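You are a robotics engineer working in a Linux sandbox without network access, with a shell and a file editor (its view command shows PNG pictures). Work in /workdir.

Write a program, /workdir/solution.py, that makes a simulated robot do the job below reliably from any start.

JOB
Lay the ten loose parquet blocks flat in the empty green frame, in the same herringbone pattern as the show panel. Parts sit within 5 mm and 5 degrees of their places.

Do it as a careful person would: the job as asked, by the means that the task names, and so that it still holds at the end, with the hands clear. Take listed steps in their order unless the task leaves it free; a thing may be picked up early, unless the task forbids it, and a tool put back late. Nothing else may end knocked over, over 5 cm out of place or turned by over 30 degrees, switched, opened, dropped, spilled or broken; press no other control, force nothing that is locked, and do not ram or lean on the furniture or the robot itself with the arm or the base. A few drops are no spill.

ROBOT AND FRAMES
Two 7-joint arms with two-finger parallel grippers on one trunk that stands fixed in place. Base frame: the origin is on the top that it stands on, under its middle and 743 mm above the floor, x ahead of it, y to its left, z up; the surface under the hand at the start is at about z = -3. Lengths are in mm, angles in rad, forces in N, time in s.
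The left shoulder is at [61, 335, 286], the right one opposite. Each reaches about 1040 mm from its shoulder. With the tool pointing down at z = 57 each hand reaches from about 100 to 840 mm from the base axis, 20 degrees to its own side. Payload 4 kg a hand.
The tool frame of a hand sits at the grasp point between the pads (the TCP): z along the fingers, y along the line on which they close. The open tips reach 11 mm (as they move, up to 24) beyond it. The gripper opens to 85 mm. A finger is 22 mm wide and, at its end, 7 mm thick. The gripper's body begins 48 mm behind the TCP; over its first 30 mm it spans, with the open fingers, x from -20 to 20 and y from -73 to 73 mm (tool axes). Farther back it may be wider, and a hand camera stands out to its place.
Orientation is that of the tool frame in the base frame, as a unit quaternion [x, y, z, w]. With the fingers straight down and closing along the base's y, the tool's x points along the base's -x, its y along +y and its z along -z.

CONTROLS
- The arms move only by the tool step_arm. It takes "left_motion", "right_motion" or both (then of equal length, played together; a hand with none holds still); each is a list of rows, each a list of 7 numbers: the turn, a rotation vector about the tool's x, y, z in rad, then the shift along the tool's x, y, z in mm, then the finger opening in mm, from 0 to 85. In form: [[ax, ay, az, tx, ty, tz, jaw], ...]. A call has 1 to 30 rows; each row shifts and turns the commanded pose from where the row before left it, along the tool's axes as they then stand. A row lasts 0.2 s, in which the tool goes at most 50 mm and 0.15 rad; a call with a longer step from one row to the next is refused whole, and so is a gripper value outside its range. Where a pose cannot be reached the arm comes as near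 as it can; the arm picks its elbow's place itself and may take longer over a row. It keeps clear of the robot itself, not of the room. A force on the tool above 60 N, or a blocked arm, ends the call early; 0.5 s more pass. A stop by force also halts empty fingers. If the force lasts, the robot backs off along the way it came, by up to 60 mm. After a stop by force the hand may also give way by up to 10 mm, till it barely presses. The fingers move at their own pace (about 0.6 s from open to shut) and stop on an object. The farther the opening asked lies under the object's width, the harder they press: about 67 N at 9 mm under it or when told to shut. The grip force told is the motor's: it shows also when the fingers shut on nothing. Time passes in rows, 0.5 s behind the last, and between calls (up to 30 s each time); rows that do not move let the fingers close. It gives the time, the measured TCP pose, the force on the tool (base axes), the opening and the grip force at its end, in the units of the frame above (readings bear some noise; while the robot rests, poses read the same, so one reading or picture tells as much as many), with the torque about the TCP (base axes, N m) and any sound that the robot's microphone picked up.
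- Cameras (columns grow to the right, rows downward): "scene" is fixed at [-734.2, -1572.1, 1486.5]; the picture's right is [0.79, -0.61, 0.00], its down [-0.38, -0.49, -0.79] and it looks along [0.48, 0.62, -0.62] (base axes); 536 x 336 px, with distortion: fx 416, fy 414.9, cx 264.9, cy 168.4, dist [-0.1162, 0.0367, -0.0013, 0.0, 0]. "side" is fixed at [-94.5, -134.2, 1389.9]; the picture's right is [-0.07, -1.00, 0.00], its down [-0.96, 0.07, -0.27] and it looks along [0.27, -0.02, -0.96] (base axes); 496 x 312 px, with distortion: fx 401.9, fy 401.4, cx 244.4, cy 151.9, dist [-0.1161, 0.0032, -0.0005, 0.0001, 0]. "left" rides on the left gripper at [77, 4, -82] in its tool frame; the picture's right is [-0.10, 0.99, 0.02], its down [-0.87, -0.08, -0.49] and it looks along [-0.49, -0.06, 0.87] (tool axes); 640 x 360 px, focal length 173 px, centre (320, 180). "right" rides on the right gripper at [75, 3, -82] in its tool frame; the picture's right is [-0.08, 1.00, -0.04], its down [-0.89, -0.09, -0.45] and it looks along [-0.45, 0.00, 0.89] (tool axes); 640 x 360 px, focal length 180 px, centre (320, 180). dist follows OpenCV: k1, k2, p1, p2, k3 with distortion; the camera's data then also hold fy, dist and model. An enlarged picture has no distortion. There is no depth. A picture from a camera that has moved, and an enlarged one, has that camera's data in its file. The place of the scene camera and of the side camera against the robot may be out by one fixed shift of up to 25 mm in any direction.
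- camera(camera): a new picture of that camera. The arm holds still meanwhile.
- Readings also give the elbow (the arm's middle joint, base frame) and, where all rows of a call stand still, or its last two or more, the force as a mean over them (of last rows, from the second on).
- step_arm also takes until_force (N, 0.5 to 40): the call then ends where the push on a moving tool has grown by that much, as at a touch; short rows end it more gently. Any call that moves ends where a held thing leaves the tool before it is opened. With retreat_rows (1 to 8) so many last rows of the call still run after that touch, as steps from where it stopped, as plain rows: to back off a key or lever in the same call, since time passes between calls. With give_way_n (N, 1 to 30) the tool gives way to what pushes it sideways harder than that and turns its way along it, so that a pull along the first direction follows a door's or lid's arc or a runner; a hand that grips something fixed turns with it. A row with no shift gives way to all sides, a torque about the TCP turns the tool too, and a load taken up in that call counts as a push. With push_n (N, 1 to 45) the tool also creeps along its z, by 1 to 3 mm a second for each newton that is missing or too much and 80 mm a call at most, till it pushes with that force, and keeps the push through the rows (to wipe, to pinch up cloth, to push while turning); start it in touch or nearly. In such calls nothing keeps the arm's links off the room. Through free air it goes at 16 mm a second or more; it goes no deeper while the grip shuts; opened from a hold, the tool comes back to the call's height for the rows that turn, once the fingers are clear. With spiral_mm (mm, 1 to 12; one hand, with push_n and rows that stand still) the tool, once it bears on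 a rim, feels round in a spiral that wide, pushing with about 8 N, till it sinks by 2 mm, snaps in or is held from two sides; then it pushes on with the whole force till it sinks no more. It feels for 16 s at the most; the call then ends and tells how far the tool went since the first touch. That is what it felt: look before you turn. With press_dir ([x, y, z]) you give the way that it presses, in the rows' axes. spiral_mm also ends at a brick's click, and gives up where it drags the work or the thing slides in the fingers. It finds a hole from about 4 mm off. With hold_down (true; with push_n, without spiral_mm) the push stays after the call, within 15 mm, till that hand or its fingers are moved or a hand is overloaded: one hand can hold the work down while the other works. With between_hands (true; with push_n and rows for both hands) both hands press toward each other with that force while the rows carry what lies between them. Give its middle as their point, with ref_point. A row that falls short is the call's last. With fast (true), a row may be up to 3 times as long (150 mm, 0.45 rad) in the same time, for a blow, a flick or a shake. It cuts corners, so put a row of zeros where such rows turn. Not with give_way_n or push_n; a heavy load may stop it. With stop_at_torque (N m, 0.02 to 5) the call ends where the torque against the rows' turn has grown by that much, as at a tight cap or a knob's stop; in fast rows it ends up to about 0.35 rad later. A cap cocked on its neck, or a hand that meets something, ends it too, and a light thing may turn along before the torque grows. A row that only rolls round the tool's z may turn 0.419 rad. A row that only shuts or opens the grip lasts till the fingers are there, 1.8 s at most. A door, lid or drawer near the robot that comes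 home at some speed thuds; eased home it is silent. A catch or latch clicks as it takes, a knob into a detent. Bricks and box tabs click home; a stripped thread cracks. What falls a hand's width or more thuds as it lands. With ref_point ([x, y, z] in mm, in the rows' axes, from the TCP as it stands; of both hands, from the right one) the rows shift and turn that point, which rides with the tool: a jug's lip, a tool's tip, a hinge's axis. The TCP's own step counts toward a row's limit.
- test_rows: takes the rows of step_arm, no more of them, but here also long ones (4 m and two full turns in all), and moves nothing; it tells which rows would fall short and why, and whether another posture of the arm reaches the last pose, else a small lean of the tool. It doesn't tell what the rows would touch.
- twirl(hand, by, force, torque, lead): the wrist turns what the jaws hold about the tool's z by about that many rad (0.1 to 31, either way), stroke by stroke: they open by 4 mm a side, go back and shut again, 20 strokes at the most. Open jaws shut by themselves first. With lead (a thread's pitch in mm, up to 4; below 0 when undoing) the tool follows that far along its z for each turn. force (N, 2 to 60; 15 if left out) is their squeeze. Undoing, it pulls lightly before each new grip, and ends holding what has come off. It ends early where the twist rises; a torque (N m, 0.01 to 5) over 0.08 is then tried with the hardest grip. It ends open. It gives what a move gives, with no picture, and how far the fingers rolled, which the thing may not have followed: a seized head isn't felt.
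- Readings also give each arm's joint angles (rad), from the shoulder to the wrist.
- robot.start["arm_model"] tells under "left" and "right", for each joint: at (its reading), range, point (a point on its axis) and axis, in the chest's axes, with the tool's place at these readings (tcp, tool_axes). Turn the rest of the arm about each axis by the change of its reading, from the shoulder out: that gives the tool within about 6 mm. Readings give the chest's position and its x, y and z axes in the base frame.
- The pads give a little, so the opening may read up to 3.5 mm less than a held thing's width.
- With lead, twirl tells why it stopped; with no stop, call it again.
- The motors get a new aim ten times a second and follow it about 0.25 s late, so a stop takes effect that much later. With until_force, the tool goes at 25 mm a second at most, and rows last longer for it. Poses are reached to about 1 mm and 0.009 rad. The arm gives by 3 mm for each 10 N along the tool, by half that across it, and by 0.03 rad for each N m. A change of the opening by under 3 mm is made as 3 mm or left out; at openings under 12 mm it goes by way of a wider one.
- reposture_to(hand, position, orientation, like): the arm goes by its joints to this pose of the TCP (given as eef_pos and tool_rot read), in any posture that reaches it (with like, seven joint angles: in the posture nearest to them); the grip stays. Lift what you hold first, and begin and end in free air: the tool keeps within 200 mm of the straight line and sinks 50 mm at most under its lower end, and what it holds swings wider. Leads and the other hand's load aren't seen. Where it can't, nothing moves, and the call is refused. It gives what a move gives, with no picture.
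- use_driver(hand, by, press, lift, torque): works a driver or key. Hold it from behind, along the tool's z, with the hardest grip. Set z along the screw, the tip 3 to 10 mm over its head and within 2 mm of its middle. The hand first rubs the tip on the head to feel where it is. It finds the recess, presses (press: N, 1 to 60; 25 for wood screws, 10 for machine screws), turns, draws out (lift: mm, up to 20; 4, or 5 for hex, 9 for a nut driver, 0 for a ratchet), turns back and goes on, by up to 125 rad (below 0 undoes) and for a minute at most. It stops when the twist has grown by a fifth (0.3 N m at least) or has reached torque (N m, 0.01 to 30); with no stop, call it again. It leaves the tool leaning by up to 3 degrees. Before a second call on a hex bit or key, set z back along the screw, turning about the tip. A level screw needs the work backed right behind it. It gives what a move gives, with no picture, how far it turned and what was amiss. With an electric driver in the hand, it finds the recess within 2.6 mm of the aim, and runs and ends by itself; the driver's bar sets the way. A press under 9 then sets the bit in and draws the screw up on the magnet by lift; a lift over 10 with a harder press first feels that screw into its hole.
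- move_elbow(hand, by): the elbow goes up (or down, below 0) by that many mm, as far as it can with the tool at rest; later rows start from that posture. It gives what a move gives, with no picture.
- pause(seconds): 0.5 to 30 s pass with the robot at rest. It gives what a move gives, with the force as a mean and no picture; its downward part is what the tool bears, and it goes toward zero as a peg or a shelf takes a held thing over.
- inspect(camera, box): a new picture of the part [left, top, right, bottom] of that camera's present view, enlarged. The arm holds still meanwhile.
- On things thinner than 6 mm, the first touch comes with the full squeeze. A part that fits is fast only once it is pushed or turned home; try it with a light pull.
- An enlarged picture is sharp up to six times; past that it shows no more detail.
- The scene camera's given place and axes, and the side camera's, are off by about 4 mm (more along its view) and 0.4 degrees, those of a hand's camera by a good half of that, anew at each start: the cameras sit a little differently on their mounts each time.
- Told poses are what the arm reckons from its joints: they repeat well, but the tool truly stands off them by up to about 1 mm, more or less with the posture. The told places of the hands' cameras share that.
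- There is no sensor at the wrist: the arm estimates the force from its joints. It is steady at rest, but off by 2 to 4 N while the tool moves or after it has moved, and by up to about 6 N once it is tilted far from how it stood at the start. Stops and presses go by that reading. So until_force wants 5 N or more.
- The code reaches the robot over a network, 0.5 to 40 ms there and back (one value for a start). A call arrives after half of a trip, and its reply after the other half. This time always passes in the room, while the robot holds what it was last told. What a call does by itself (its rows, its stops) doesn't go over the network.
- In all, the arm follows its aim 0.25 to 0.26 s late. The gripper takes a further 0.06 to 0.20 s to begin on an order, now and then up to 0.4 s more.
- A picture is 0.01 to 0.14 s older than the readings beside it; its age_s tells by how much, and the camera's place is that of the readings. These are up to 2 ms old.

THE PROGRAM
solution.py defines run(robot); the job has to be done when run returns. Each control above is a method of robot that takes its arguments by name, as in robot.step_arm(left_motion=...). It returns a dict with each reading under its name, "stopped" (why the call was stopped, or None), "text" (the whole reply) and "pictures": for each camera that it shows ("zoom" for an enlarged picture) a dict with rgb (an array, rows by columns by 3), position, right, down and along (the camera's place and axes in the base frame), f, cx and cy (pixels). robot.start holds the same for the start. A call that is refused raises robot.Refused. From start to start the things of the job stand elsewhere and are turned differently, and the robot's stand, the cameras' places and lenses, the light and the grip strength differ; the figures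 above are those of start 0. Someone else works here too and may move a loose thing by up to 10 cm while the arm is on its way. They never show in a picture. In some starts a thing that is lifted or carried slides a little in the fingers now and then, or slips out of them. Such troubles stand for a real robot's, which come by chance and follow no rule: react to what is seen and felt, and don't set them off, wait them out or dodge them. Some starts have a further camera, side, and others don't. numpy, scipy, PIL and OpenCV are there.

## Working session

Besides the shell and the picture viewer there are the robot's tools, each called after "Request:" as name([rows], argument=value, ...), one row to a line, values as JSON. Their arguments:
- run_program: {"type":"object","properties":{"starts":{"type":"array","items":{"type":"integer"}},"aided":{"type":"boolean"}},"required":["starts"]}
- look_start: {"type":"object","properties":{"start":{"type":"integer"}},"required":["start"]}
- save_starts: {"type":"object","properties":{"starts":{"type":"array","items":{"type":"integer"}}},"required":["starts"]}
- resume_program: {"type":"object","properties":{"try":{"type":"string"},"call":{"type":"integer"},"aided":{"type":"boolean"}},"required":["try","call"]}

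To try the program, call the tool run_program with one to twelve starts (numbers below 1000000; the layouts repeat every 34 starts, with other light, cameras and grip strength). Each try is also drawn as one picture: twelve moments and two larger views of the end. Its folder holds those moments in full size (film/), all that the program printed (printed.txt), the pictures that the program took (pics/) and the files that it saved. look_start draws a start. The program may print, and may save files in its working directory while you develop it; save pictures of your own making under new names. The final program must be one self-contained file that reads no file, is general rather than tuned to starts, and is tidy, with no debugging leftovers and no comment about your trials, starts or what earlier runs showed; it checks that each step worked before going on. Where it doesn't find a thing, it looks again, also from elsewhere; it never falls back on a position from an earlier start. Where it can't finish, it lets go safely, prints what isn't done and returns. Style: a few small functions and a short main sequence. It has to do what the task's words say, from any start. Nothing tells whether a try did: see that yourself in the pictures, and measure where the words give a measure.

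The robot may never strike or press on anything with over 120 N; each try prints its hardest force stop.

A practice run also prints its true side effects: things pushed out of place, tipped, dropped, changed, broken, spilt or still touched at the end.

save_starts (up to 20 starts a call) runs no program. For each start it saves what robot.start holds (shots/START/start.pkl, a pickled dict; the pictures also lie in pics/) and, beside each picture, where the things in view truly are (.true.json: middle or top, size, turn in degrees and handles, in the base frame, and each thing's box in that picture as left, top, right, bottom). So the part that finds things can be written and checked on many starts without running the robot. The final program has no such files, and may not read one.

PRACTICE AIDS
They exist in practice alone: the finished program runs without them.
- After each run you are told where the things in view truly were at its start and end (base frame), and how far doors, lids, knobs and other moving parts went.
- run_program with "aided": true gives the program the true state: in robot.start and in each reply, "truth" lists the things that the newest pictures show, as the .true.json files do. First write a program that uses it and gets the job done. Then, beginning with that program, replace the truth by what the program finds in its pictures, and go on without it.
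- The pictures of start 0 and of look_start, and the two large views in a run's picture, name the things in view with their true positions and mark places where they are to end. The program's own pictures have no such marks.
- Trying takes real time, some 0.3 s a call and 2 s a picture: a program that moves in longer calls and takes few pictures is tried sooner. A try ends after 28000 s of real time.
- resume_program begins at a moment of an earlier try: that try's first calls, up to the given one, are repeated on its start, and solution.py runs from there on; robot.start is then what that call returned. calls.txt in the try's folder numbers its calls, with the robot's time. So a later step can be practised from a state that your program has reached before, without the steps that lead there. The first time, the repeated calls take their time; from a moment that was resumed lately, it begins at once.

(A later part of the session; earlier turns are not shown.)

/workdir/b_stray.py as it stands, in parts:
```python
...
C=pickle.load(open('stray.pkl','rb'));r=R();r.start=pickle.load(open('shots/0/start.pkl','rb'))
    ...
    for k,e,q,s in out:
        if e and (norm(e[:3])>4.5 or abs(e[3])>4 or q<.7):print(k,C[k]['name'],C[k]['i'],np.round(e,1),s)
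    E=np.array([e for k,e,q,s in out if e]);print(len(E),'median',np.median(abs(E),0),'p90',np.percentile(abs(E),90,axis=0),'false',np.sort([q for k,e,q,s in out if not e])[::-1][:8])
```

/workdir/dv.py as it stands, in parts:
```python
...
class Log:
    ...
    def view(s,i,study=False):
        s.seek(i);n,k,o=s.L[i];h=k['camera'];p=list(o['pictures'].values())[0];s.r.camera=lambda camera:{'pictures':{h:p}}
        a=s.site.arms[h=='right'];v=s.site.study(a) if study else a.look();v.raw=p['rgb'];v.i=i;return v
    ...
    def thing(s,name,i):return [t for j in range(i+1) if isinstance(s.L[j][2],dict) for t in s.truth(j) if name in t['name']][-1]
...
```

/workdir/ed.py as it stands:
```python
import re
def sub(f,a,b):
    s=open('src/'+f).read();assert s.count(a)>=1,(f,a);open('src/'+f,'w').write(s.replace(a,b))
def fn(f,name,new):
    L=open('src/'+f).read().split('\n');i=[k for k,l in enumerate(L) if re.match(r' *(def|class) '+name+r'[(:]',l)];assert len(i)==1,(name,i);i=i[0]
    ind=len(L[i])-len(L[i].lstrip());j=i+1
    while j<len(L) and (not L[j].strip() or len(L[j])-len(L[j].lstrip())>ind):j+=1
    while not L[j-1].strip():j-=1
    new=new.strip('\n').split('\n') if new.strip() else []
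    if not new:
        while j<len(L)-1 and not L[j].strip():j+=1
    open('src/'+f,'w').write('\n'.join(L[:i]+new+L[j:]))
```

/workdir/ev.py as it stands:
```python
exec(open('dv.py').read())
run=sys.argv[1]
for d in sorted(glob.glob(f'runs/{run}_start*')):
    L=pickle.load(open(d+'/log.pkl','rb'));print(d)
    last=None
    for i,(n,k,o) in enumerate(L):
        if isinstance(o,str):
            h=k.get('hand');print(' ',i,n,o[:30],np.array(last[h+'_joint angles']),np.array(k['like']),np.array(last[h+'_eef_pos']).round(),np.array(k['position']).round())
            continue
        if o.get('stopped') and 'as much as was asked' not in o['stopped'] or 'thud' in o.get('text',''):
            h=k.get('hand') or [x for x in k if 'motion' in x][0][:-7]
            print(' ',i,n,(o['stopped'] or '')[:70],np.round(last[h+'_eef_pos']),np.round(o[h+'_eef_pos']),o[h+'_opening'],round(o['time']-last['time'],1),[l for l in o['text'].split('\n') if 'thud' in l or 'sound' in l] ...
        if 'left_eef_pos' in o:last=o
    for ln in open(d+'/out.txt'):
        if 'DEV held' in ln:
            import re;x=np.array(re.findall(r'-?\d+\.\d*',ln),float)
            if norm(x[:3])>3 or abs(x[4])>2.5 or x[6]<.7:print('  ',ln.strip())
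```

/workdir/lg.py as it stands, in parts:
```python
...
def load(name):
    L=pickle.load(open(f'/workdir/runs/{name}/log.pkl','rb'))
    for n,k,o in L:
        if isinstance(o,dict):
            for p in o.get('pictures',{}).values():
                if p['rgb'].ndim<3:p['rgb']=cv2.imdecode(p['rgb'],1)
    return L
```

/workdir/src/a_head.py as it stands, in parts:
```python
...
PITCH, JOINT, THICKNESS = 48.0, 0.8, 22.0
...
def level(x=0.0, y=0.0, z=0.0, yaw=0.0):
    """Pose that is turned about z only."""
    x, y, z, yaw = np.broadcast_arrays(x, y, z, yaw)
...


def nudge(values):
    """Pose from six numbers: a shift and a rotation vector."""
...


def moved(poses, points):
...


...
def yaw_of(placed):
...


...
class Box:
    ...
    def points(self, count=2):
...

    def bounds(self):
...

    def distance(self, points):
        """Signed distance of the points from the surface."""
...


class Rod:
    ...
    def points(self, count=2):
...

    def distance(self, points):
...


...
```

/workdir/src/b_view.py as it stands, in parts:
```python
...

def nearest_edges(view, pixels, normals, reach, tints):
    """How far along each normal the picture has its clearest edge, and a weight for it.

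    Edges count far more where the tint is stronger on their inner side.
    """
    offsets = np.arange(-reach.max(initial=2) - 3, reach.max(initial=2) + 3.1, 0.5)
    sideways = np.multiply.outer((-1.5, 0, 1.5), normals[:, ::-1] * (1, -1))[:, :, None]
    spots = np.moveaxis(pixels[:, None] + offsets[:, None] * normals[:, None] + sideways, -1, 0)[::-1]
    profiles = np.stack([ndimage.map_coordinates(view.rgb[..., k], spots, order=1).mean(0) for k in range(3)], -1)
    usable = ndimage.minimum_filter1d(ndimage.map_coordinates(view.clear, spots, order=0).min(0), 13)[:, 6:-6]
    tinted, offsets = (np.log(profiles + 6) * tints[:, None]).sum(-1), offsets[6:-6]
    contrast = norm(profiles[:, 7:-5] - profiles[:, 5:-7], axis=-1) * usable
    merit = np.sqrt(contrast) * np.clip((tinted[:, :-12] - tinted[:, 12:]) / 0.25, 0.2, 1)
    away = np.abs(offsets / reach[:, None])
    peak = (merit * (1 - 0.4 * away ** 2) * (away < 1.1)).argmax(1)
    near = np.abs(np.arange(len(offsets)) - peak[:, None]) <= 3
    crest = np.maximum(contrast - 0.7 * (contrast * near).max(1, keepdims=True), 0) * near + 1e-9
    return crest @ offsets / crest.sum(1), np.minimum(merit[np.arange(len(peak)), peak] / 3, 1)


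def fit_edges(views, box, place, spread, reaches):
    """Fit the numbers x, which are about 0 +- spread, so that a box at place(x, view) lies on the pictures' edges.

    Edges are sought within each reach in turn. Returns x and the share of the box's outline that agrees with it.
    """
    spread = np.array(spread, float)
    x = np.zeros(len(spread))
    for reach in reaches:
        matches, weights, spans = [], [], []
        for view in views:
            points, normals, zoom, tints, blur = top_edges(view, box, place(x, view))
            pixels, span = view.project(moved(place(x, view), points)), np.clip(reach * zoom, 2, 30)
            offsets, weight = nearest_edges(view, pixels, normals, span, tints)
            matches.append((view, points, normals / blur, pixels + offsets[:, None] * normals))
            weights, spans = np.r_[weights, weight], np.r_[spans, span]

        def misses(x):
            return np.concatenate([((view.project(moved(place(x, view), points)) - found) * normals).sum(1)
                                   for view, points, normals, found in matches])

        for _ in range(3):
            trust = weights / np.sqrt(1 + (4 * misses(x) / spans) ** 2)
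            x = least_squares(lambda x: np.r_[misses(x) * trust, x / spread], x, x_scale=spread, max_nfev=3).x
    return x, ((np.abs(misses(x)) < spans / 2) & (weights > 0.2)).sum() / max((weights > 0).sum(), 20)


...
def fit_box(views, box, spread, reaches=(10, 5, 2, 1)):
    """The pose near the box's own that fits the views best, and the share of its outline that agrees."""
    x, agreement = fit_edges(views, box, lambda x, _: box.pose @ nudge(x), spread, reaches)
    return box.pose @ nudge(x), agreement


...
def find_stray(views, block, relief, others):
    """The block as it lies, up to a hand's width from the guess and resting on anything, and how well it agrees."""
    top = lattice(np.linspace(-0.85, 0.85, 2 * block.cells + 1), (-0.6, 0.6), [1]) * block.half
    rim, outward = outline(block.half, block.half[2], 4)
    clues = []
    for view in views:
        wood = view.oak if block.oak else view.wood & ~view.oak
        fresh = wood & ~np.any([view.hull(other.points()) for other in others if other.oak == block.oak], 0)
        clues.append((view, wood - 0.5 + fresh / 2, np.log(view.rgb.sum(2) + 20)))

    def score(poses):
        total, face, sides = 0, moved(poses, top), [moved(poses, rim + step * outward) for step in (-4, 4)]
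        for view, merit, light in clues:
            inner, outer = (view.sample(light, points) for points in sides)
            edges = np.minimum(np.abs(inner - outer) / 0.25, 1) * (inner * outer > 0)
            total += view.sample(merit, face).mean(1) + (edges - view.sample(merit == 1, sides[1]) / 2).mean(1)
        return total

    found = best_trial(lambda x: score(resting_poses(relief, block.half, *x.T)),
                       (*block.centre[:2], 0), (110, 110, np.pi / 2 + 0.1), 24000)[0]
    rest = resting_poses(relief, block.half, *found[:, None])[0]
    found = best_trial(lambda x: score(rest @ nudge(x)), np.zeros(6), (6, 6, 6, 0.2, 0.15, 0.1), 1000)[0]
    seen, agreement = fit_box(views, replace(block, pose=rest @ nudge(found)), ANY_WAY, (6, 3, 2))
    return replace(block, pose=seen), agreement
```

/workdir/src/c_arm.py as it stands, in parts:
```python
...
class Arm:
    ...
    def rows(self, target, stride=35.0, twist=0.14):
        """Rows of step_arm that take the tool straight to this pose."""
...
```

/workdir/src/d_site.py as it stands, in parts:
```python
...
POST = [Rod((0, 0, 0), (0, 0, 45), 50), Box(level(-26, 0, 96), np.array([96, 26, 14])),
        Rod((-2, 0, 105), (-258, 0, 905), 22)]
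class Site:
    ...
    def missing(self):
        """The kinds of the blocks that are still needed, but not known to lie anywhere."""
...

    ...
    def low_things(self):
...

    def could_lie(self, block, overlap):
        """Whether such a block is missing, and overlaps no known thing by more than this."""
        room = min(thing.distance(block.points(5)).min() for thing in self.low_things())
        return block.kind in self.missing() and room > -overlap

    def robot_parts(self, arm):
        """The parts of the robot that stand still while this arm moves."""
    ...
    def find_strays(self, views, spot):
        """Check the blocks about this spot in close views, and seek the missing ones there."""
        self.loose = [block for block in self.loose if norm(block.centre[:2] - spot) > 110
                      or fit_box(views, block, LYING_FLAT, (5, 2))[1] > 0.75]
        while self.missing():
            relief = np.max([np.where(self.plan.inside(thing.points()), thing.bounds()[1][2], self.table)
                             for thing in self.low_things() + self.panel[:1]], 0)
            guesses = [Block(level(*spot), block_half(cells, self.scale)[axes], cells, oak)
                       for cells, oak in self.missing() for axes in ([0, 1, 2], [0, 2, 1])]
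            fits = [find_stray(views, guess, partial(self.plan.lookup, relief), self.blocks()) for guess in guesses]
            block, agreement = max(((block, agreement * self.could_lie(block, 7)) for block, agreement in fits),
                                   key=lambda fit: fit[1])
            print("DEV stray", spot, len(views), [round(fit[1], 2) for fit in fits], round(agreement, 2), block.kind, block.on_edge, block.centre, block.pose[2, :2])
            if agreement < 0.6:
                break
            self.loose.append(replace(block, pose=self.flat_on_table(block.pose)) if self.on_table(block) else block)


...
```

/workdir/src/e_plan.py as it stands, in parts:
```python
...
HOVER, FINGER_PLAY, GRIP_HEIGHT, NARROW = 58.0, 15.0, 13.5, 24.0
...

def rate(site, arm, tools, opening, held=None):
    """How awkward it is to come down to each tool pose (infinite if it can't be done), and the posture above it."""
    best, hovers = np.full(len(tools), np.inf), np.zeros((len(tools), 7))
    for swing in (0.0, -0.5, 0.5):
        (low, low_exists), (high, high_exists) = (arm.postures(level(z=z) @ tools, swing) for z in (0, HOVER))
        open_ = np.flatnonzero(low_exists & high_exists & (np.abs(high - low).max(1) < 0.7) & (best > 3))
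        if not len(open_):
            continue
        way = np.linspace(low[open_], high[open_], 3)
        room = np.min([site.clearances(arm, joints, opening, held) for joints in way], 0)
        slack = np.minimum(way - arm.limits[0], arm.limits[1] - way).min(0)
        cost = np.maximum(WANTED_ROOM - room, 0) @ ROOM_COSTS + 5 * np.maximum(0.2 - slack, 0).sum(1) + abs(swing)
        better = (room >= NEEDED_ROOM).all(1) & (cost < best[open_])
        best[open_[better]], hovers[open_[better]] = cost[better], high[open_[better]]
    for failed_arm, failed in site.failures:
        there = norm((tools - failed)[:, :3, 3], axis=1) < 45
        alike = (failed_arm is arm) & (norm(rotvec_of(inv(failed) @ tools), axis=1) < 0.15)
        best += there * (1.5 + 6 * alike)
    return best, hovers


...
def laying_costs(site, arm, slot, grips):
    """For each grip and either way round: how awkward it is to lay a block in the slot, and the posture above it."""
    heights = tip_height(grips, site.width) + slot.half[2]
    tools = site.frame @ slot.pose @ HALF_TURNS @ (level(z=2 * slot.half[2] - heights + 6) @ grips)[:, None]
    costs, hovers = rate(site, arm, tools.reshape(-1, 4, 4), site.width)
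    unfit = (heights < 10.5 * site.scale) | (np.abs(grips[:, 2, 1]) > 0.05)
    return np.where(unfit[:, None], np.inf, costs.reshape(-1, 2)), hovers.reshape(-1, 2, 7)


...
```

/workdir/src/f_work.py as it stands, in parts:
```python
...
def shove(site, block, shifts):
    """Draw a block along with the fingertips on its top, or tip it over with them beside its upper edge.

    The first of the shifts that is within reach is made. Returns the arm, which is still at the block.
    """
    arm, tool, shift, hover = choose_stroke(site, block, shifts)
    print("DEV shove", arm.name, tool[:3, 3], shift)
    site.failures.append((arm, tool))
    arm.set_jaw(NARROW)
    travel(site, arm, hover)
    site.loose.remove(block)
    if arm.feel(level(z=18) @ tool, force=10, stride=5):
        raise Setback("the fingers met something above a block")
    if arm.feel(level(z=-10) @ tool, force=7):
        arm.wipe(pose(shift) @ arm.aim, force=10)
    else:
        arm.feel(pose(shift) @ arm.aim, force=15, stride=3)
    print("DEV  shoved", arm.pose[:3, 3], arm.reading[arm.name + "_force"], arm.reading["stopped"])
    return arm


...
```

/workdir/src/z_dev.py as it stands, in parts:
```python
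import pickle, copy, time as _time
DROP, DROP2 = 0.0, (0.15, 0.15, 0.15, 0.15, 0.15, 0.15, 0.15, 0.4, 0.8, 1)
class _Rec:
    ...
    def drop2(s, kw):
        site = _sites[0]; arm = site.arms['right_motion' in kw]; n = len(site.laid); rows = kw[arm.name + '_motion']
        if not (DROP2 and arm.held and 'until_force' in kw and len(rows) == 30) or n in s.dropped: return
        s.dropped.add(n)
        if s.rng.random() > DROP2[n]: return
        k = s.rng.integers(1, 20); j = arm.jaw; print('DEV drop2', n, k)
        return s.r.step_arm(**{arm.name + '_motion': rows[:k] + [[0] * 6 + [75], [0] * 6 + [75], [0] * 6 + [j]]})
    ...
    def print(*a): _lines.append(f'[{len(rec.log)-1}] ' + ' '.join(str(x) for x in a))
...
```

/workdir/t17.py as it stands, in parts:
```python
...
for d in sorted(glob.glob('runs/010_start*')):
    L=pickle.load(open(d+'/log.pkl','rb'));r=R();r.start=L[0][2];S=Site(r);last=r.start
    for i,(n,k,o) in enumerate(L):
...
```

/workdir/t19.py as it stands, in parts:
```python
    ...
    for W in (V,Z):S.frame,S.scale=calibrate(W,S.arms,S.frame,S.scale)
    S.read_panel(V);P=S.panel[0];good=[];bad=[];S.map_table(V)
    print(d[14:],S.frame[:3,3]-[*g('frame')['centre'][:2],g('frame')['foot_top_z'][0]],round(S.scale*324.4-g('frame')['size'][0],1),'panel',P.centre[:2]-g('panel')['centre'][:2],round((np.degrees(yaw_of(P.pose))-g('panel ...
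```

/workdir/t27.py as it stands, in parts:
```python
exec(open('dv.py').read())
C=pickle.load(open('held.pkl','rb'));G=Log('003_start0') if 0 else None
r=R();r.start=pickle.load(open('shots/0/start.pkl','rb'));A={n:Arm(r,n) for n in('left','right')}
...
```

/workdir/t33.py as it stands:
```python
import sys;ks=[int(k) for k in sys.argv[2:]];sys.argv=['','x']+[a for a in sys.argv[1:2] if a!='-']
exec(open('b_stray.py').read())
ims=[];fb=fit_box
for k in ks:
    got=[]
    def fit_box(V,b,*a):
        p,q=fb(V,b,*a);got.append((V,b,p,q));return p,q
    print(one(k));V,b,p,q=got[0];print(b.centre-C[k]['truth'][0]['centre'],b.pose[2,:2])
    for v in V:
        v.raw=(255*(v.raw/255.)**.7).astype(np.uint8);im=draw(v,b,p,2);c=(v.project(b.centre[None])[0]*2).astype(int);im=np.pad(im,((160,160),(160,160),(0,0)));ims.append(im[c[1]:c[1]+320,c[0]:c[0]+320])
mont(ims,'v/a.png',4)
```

View /workdir/v/a.png

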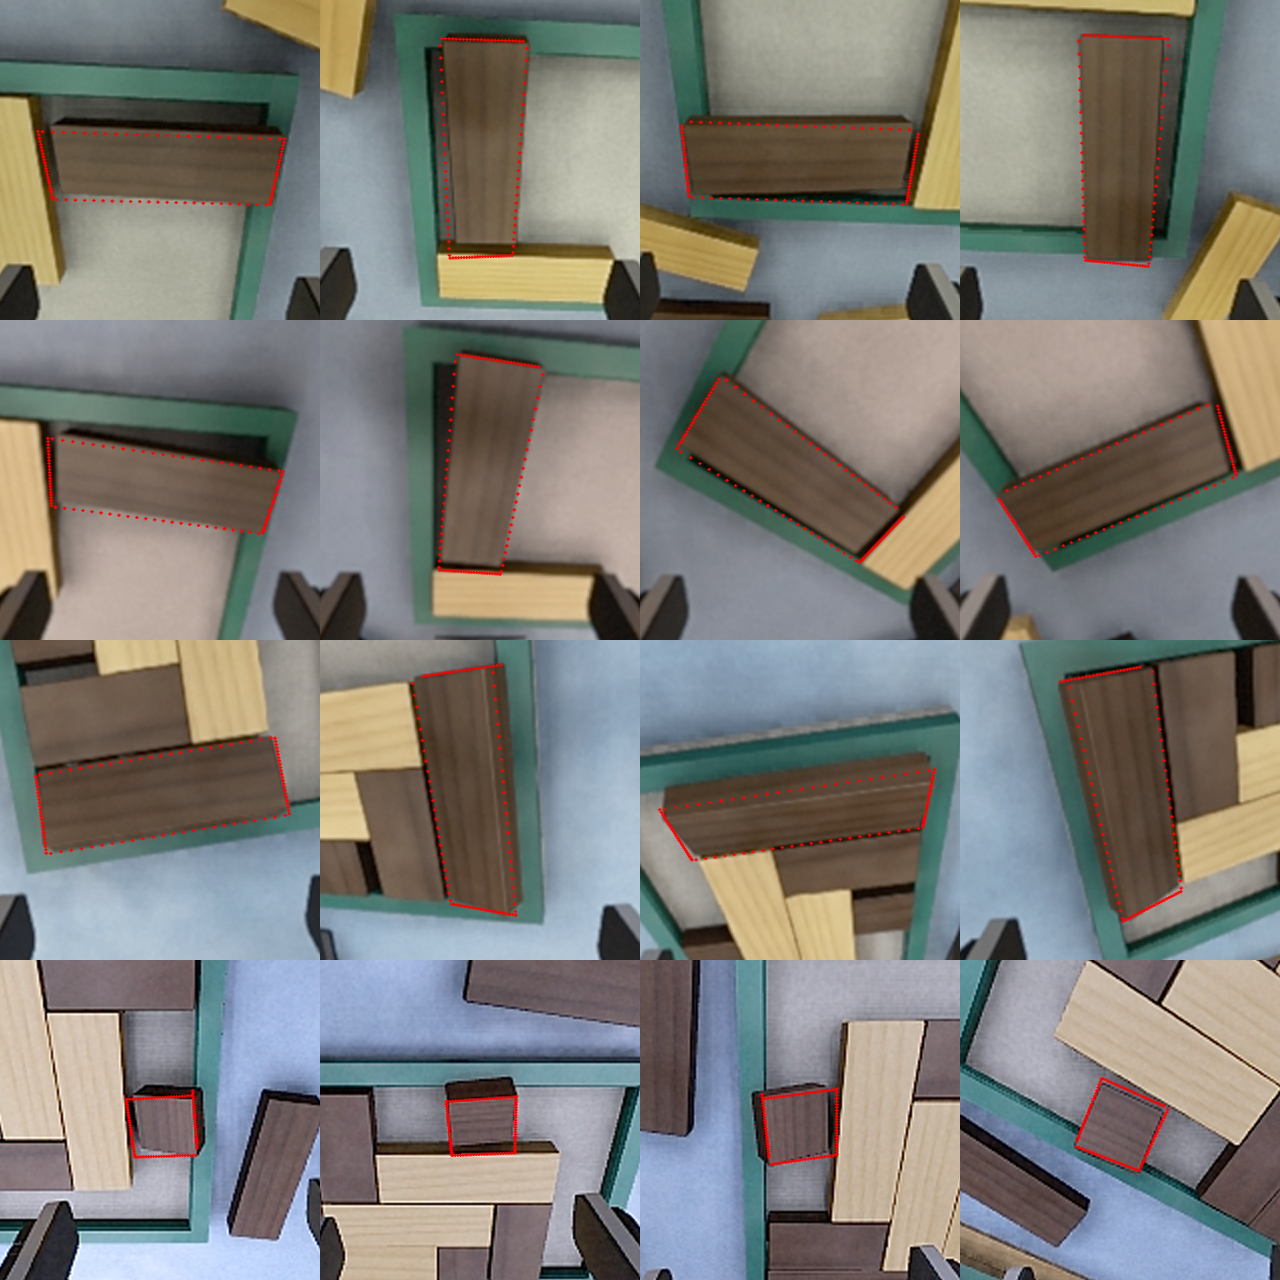

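```bash
cd /workdir && export OMP_NUM_THREADS=1 OPENBLAS_NUM_THREADS=1; sed -i 's/ANY_WAY, (6, 3, 2))/ANY_WAY, (8, 6, 3, 2))/' src/b_view.py; time python3 b_stray.py a var1.py
```

```text
18 011/16 464 [-1.7 -0.3  0.9 -1.2] (3, True) 0 [0.58, 0.5] tilt 14
24 011/16 768 [0.3 0.7 1.4 2.8] (1, False) 0 [0.61, 0.23] tilt 0
62 012/12 434 [-1.6 -0.4  1.7  4.7] (1, False) 0 [0.74, 0.34] tilt 0
69 012/14 455 [-2.4 -0.3 -3.1  1.9] (1, False) 0 [0.66, 0.29] tilt 0
91 median [0.43 0.35 0.66 1.14] p90 [0.98 0.89 1.67 2.74] false [0.78 0.6  0.46 0.4  0.35 0.2  0.19 0.  ]
real	2m58.412s
user	5m33.029s
sys	0m13.569s
```

```bash
cd /workdir && export OMP_NUM_THREADS=1 OPENBLAS_NUM_THREADS=1; sed -i 's/S.map_table(V)/S.map_table(V,[])/' t19.py; sed "s/^fb=fit_box/exec(open('var1.py').read());fb=fit_box/" t19.py > t19b.py; (python3 t19.py > o1.txt & python3 t19b.py > o2.txt; wait); grep -v wall o1.txt; grep -v wall o2.txt; sed "s/^C=pickle/exec(open('var1.py').read());C=pickle/" t27.py > t27b.py; (python3 t27b.py c & python3 t33.py var1.py 18 24 69; wait)
```

```text
0 [ 0.04  0.65 -0.14] -0.5 panel [-3.76  0.93] 0.4 -1.3 10 [0.89 0.78] [[   0.5     0.53  665.   -606.  ]]
1 [ 0.34  0.46 -1.01] -0.3 panel [-3.31  1.91] 0.1 0.4 10 [0.95 0.62] []
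10 [-0.3   1.25 -0.1 ] 1.8 panel [0.08 1.4 ] 0.5 3.0 10 [0.91 0.66] []
2 [-0.17  0.05 -0.25] -1.2 panel [-5.04  0.64] 0.5 -1.7 10 [0.98 0.62] [[   0.53    0.44  747.   -495.  ]]
21 [ 0.03 -1.3  -0.93] -1.2 panel [-3.4   1.73] 0.8 1.6 9 [0.91 0.28] []
3 [0.85 1.01 0.94] 0.2 panel [6.07 0.49] -0.7 9.8 9 [0.96 0.72] []
5 [ 0.85  0.35 -1.35] 0.4 panel [-0.78  1.8 ] -0.2 1.2 10 [0.89 0.56] [[   0.12    0.56 1131.   -342.  ]
 [   0.08    0.66 1203.   -299.  ]]
6 [-0.99  0.62 -1.13] 0.6 panel [-3.59  0.02] -0.2 1.4 10 [0.97 0.56] []
8 [0.38 1.46 0.71] 0.9 panel [-1.81  2.13] 0.1 3.2 10 [0.8  0.56] [[  0.43   0.56 547.    45.  ]]
9 [ 0.45 -0.92 -1.29] -0.9 panel [-3.74 -1.88] 0.2 -0.8 10 [0.96 0.69] []
0 [ 2.01 -2.35  4.09] -15.6 panel [-9.33  2.76] 1.3 -18.0 3 [0.4 1. ] [[   0.68    1.    139.   -513.  ]
 [   0.59    0.88  192.   -356.  ]
 [   0.81    0.84  392.   -555.  ]
 [   0.8     1.    389.   -368.  ]
 [   0.61    0.91  367.    145.  ]
 [   0.76    1.    493.   -386.  ]
 [   0.48    0.5   514.   -310.  ]
 [   0.34    1.    615.    191.  ]
 [   0.56    0.56  653.   -581.  ]]
1 [ 0.35  0.47 -1.  ] -0.3 panel [3.1  1.07] 0.5 -0.1 10 [0.94 0.62] []
10 [-0.25  1.32  0.29] 1.4 panel [-1.56  2.1 ] -0.4 -0.1 10 [0.88 0.69] []
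2 [-0.18  0.01 -0.27] -1.2 panel [2.6  0.13] 0.5 0.1 10 [0.97 0.62] [[   0.46    0.47  747.   -492.  ]]
21 [-0.63 -4.09 -0.21] -7.9 panel [-9.47 -0.84] 0.9 -6.1 5 [0.59 1.  ] [[  0.87   0.81 158.   456.  ]
 [  0.92   0.78 337.   585.  ]
 [  0.86   0.72 451.   535.  ]
 [  0.81   0.34 662.   482.  ]]
3 [0.87 1.02 0.96] 0.2 panel [ 6.1  -2.92] -2.0 13.7 9 [0.95 0.72] []
5 [ 0.86  0.33 -1.34] 0.4 panel [-0.55  1.52] -0.3 1.4 10 [0.88 0.56] [[   0.18    0.56 1132.   -349.  ]]
6 [-0.97  0.66 -1.  ] 0.4 panel [2.23 0.44] -1.3 0.8 10 [0.97 0.53] []
8 [0.38 1.47 0.71] 0.9 panel [3.73 2.27] -0.3 4.4 10 [0.81 0.56] [[  0.44   0.59 545.    46.  ]]
9 [ 0.45 -0.93 -1.31] -0.9 panel [ 3.96 -0.67] 0.1 0.9 10 [0.96 0.69] []
(18, (np.float64(-1.68709841368684), np.float64(-0.33168658957667674), np.float64(0.9960223292664523), np.float64(-1.0276649053870415)), np.float64(0.5859375), '(3, True) 0 [0.59, 0.5] tilt 14')
[-1.99 -0.69 -0.36] [-0.23 -0.04]
(24, (np.float64(0.19704661106231924), np.float64(0.4452708919697841), np.float64(1.5715390663205007), np.float64(2.668525760801654)), np.float64(0.6328125), '(1, False) 0 [0.63, 0.23] tilt 0')
[-0.47  0.49  0.07] [0.04 0.04]
(69, (np.float64(-2.110729798882346), np.float64(0.013443668367045802), np.float64(-2.414166615236084), np.float64(2.028389533821377)), np.float64(0.6927083333333334), '(1, False) 0 [0.69, 0.29] tilt 0')
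[-2.29  1.3  -1.34] [-0.02  0.11]
c 21 180 8 (3, False) [-4.99  0.45  1.5 ] 0 -1.2 0.86
c 3 77 0 (3, True) [-7.47 -0.44  2.76] 2 1.7 0.84
c 3 77 8 (3, True) [-7.48 -0.44  2.79] 2 1.7 0.82
('c', 0) [1.05 0.73 0.89 0.56 0.05] [7.47 2.44 2.76 2.46 0.98] 0.6517056437248593
('c', 8) [1.1  0.73 0.87 0.55 0.05] [7.48 2.44 2.79 2.46 0.96] 0.6336381822558985
```

View /workdir/v/a.png

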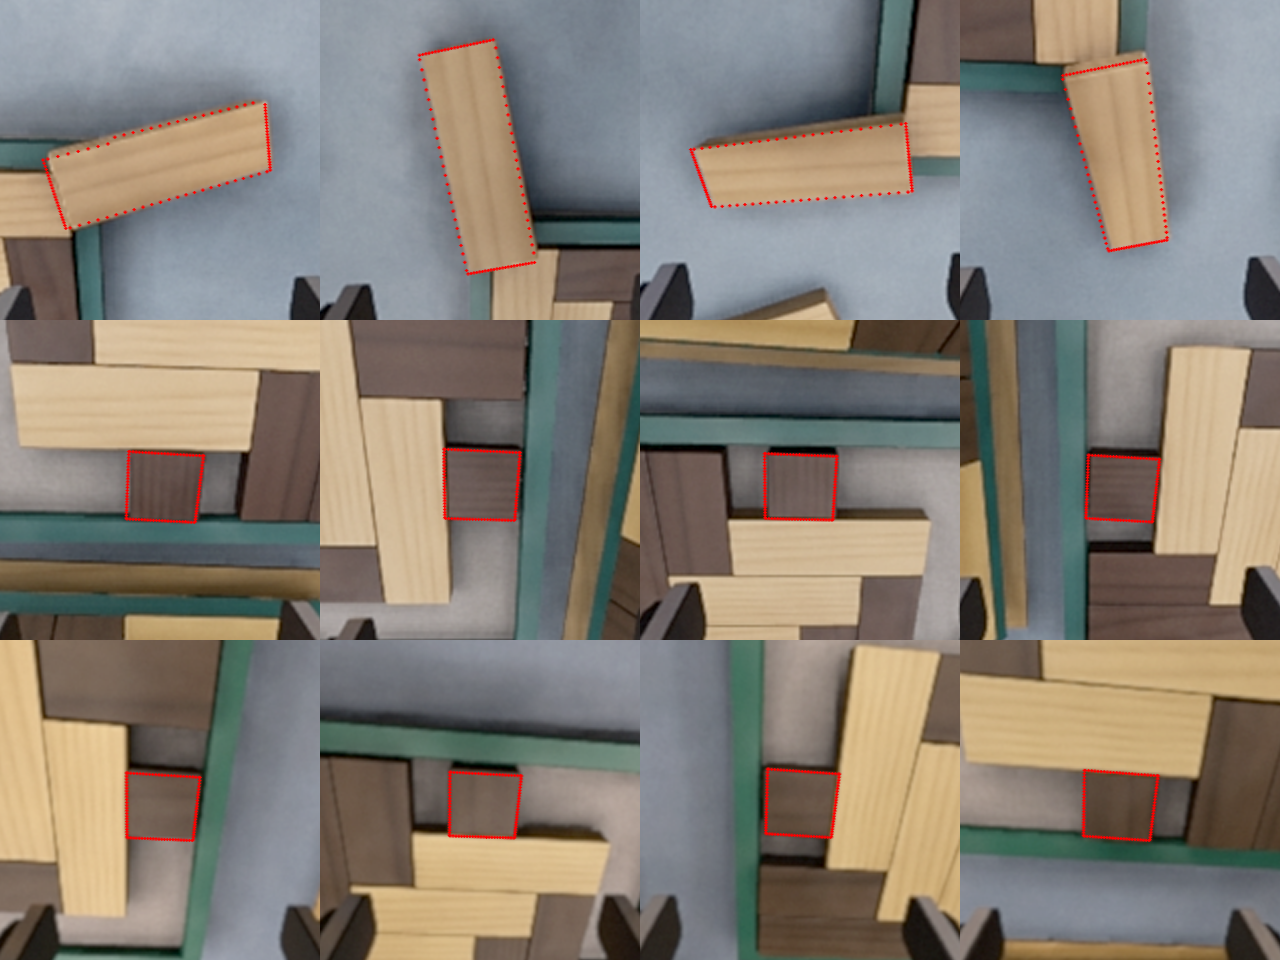

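```bash
cd /workdir && export OMP_NUM_THREADS=1 OPENBLAS_NUM_THREADS=1; python3 - <<'E'
from ed import *
sub('b_view.py','ANY_WAY, (8, 6, 3, 2))','ANY_WAY, (8, 6, 3, 4))')
fn('b_view.py','nearest_edges','''
def nearest_edges(view, pixels, normals, reach, tints, broad):
    """How far along each normal the picture has its clearest edge, and a weight for it.

    Edges count far more where the tint is stronger on their inner side, and where a broad face first changes colour.
    """
    offsets = np.arange(-reach.max(initial=2) - 3, reach.max(initial=2) + 3.1, 0.5)
    sideways = np.multiply.outer((-1.5, 0, 1.5), normals[:, ::-1] * (1, -1))[:, :, None]
    spots = np.moveaxis(pixels[:, None] + offsets[:, None] * normals[:, None] + sideways, -1, 0)[::-1]
    profiles = np.stack([ndimage.map_coordinates(view.rgb[..., k], spots, order=1).mean(0) for k in range(3)], -1)
    usable = ndimage.minimum_filter1d(ndimage.map_coordinates(view.clear, spots, order=0).min(0), 13)[:, 6:-6]
    colours, offsets = np.log(profiles + 6), offsets[6:-6]
    tinted = (colours * tints[:, None]).sum(-1)
    changed = np.maximum.accumulate(np.abs(colours - colours[:, :1]).max(-1), 1).clip(0, 0.45)
    signs = np.clip(4 * np.array([tinted[:, :-12] - tinted[:, 12:], changed[:, 9:-3] - changed[:, 3:-9]]), 0.2, 1)
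    contrast = norm(profiles[:, 7:-5] - profiles[:, 5:-7], axis=-1) * usable
    merit = np.sqrt(contrast) * np.average(signs, 0, (1, 2 * broad))
    away = np.abs(offsets / reach[:, None])
    peak = (merit * (1 - 0.4 * away ** 2) * (away < 1.1)).argmax(1)
    near = np.abs(np.arange(len(offsets)) - peak[:, None]) <= 3
    crest = np.maximum(contrast - 0.7 * (contrast * near).max(1, keepdims=True), 0) * near + 1e-9
    return crest @ offsets / crest.sum(1), np.minimum(merit[np.arange(len(peak)), peak] / 3, 1)
''')
sub('b_view.py','nearest_edges(view, pixels, normals, span, tints)','nearest_edges(view, pixels, normals, span, tints, isinstance(box, Block))')
E
sed -i "s/        if e and (norm/        if not e and q>.55:print('false',k,C[k]['name'],C[k]['i'],q)\n        if e and (norm/" b_stray.py; python3 b_stray.py a; (python3 t27.py c & python3 t19.py | grep -v wall; wait)
```

```text
false 19 011/16 535 0.7468354430379747
false 21 011/16 581 0.5934065934065934
59 012/12 223 [-0.4 -0.8  5.2 -4. ] (2, False) 0 [0.85, 0.34] tilt 9
61 012/12 400 [-0.1 -1.3  3.9  5. ] (1, False) 0 [0.94, 0.61] tilt 0
83 012/18 467 [-1.5 -0.2  7.9 -4.4] (3, False) 0 [0.76, 0.48] tilt 6
100 012/22 360 [ -5.6  -0.2   0.2 -16. ] (1, False) 0 [0.75, 0.34] tilt 23
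91 median [0.44 0.36 0.65 1.21] p90 [1.17 0.81 1.73 2.9 ] false [0.75 0.59 0.47 0.42 0.37 0.31 0.31 0.31]
c 21 180 0 (3, False) [-5.    0.45  1.51] 0 -1.2 0.86
c 21 180 8 (3, False) [-4.99  0.45  1.5 ] 0 -1.2 0.86
('c', 0) [0.96 0.73 0.83 0.53 0.05] [5.   2.44 2.8  2.45 1.  ] 0.6476559434182384
('c', 8) [0.96 0.73 0.81 0.52 0.05] [4.99 2.43 2.79 2.45 0.96] 0.6382426716968541
0 [ 0.04  0.65 -0.14] -0.5 panel [-3.76  0.93] 0.4 -1.3 10 [0.89 0.78] [[   0.51    0.53  665.   -606.  ]]
1 [ 0.34  0.46 -1.01] -0.3 panel [-3.31  1.91] 0.1 0.4 10 [0.94 0.62] []
10 [-0.3   1.25 -0.1 ] 1.8 panel [0.08 1.4 ] 0.5 3.0 10 [0.87 0.66] []
2 [-0.17  0.05 -0.25] -1.2 panel [-5.04  0.64] 0.5 -1.7 10 [0.98 0.62] [[   0.48    0.47  745.   -494.  ]]
21 [ 0.03 -1.3  -0.93] -1.2 panel [-3.4   1.73] 0.8 1.6 9 [0.91 0.28] []
3 [0.85 1.01 0.94] 0.2 panel [6.07 0.49] -0.7 9.8 9 [0.95 0.72] []
5 [ 0.85  0.35 -1.35] 0.4 panel [-0.78  1.8 ] -0.2 1.2 10 [0.89 0.56] [[   0.16    0.53 1132.   -348.  ]
 [   0.17    0.69 1205.   -296.  ]]
6 [-0.99  0.62 -1.13] 0.6 panel [-3.59  0.02] -0.2 1.4 10 [0.97 0.56] []
8 [0.38 1.46 0.71] 0.9 panel [-1.81  2.13] 0.1 3.2 10 [0.8  0.56] [[  0.45   0.56 546.    46.  ]]
9 [ 0.45 -0.92 -1.29] -0.9 panel [-3.74 -1.88] 0.2 -0.8 10 [0.96 0.69] []
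```

```bash
cd /workdir && export OMP_NUM_THREADS=1 OPENBLAS_NUM_THREADS=1; python3 - <<'E'
from ed import *
sub('b_view.py','''def nearest_edges(view, pixels, normals, reach, tints, broad):''','''def nearest_edges(view, pixels, normals, reach, tints):''')
sub('b_view.py','''    Edges count far more where the tint is stronger on their inner side, and where a broad face first changes colour.
''','''    Edges count far more where the tint is stronger on their inner side; without tints, where the colour first changes.
''')
sub('b_view.py','''    tinted = (colours * tints[:, None]).sum(-1)
    changed = np.maximum.accumulate(np.abs(colours - colours[:, :1]).max(-1), 1).clip(0, 0.45)
    signs = np.clip(4 * np.array([tinted[:, :-12] - tinted[:, 12:], changed[:, 9:-3] - changed[:, 3:-9]]), 0.2, 1)
''','''    if tints is None:
        changed = np.maximum.accumulate(np.abs(colours - colours[:, :1]).max(-1), 1).clip(0, 0.45)
        sign = changed[:, 9:-3] - changed[:, 3:-9]
    else:
        sign = ((colours[:, :-12] - colours[:, 12:]) * tints[:, None]).sum(-1)
''')
sub('b_view.py','np.average(signs, 0, (1, 2 * broad))','np.clip(sign / 0.25, 0.2, 1)')
sub('b_view.py','span, tints, isinstance(box, Block))','span, tints if by_tint else None)')
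sub('b_view.py','def fit_edges(views, box, place, spread, reaches):','def fit_edges(views, box, place, spread, reaches, by_tint=True):')
sub('b_view.py','box.pose @ nudge(x), spread, reaches)','box.pose @ nudge(x), spread, reaches, not isinstance(box, Block))')
sub('d_site.py','if agreement < 0.6:','if agreement < 0.63:')
E
python3 b_stray.py a; awk -F'[][]' '($2>=186 && $2<=215)' runs/012_start15/out.txt | grep -v "still" | cut -c1-150; python3 ev.py 012 | grep -v "held\|left the tool" | cut -c1-170 | head -20
```

```text
false 19 011/16 535 0.7515923566878981
false 21 011/16 581 0.6509433962264151
38 011/4 441 [-1.2  1.7  1.2 -4.9] (2, False) 1 [0.62, 0.93] tilt 90
91 median [0.42 0.36 0.69 1.13] p90 [0.9  0.9  1.65 2.57] false [0.75 0.65 0.55 0.5  0.45 0.4  0.31 0.26]
[188] DEV pick left (2, False) [578.27 498.07  11.25] [ 0.57  2.6  -0.38] 0.98 [ 0. -0.]
[196] DEV held [-0.05 -0.64 -0.07] [-0.01  0.44  0.04] 0.9
[196] DEV lay [ 75.49 -52.56  24.88] [inf inf] tips 14.6
[196] DEV aside [ 550. -150.]
[196] Looking again: no clear way was found for the left arm
[196] DEV aside [580. -90.]
[196] Looking again: no clear way was found for the left arm
[196] DEV aside [340. -90.]
[200] DEV held [ 0.7  -0.11  0.04] [-0.02 -0.12  0.04] 0.85
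runs/012_start12
runs/012_start14
runs/012_start15
runs/012_start17
runs/012_start18
runs/012_start19
runs/012_start20
runs/012_start22
```

```bash
cd /workdir && python3 - <<'E'
from ed import *
fn('d_site.py','could_lie','''
    def could_lie(self, block, overlap):
        """Whether such a block is missing, and overlaps no known thing by more than this."""
        rooms = [thing.distance(block.points(5)).min() for thing in self.low_things() + POST]
        return block.kind in self.missing() and min(*rooms, block.bounds()[0][2] - self.table) > -overlap
''')
sub('e_plan.py','def rate(site, arm, tools, opening, held=None):','def rate(site, arm, tools, opening, held=None, hover=HOVER):')
sub('e_plan.py','for z in (0, HOVER))','for z in (0, hover))')
sub('e_plan.py','rate(site, arm, tools.reshape(-1, 4, 4), site.width)','rate(site, arm, tools.reshape(-1, 4, 4), site.width, hover=HOVER - THICKNESS)')
sub('z_dev.py','DROP, DROP2 = 0.0, (0.15, 0.15, 0.15, 0.15, 0.15, 0.15, 0.15, 0.4, 0.8, 1)','DROP, DROP2 = 0.0, 0 and (0.15, 0.15, 0.15, 0.15, 0.15, 0.15, 0.15, 0.4, 0.8, 1)')
sub('z_dev.py','len(rows) == 30','len(rows) > 21 and rows[0][5] > 0.8')
E
./build.sh; cat > res.py <<'E'
# res.py RUN : per start, worst true offset of the laid blocks from the nominal pattern, frame drift, setbacks
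exec(open('dv.py').read())
for d in sorted(glob.glob(f'runs/{sys.argv[1]}_start*'),key=lambda d:int(d[14:])):
    L=pickle.load(open(d+'/log.pkl','rb'));C=[o for n,k,o in L if n=='camera'];s=C[-1]['state']
    fr=[t for o in C for t in o.get('truth',[]) if 'frame' in t['name']]
    T={tuple(t['centre']):t for o in C[-6:] for t in o['truth'] if 'block' in t['name']}.values()
    F=level(*fr[-1]['centre'][:2],0,yaw_of(s['frame']));e=[]
    for t in T:
        c=moved(inv(F),np.array([t['centre']],float))[0,:2]/(24*s['scale']);e.append((norm(c-c.round())*24*s['scale'],abs((t['yaw']-fr[-1]['yaw']+45)%90-45),min(t['tilt'],180-t['tilt'])))
    txt=open(d+'/out.txt').read()
    print(d[14:],len(e),np.max(e,0).round(1),'drift',norm(np.subtract(fr[0]['centre'],fr[-1]['centre'])).round(),'OK' if 'All ten' in txt else 'FAIL','aside',txt.count('aside'),'shove',txt.count('DEV shove'),[f'{a}:{b[:32]}' for a,b in re.findall(r'\[(\d+)\] Looking again: (.*)',txt)][:6])
E
python3 res.py 012 | cut -c1-70
```

```text
12 10 [2.8 1.  0. ] drift 0.0 OK aside 6 shove 1 ['45:a block slipped 
14 10 [3.1 1.  0. ] drift 0.0 OK aside 2 shove 9 ['69:a block slipped 
15 10 [2.8 1.  0. ] drift 0.0 OK aside 4 shove 1 ['55:a block is not w
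17 10 [3. 0. 0.] drift 0.0 OK aside 4 shove 0 ['72:a block slipped out
18 10 [2.4 1.  0. ] drift 1.0 OK aside 4 shove 1 ['70:a block slipped 
19 10 [3.5 0.  0. ] drift 10.0 OK aside 1 shove 6 ['99:a block slipped
20 10 [2.9 0.  0. ] drift 20.0 OK aside 2 shove 4 ['68:a block slipped
22 10 [2.2 1.  0. ] drift 1.0 OK aside 2 shove 5 ['39:a block slipped 
```

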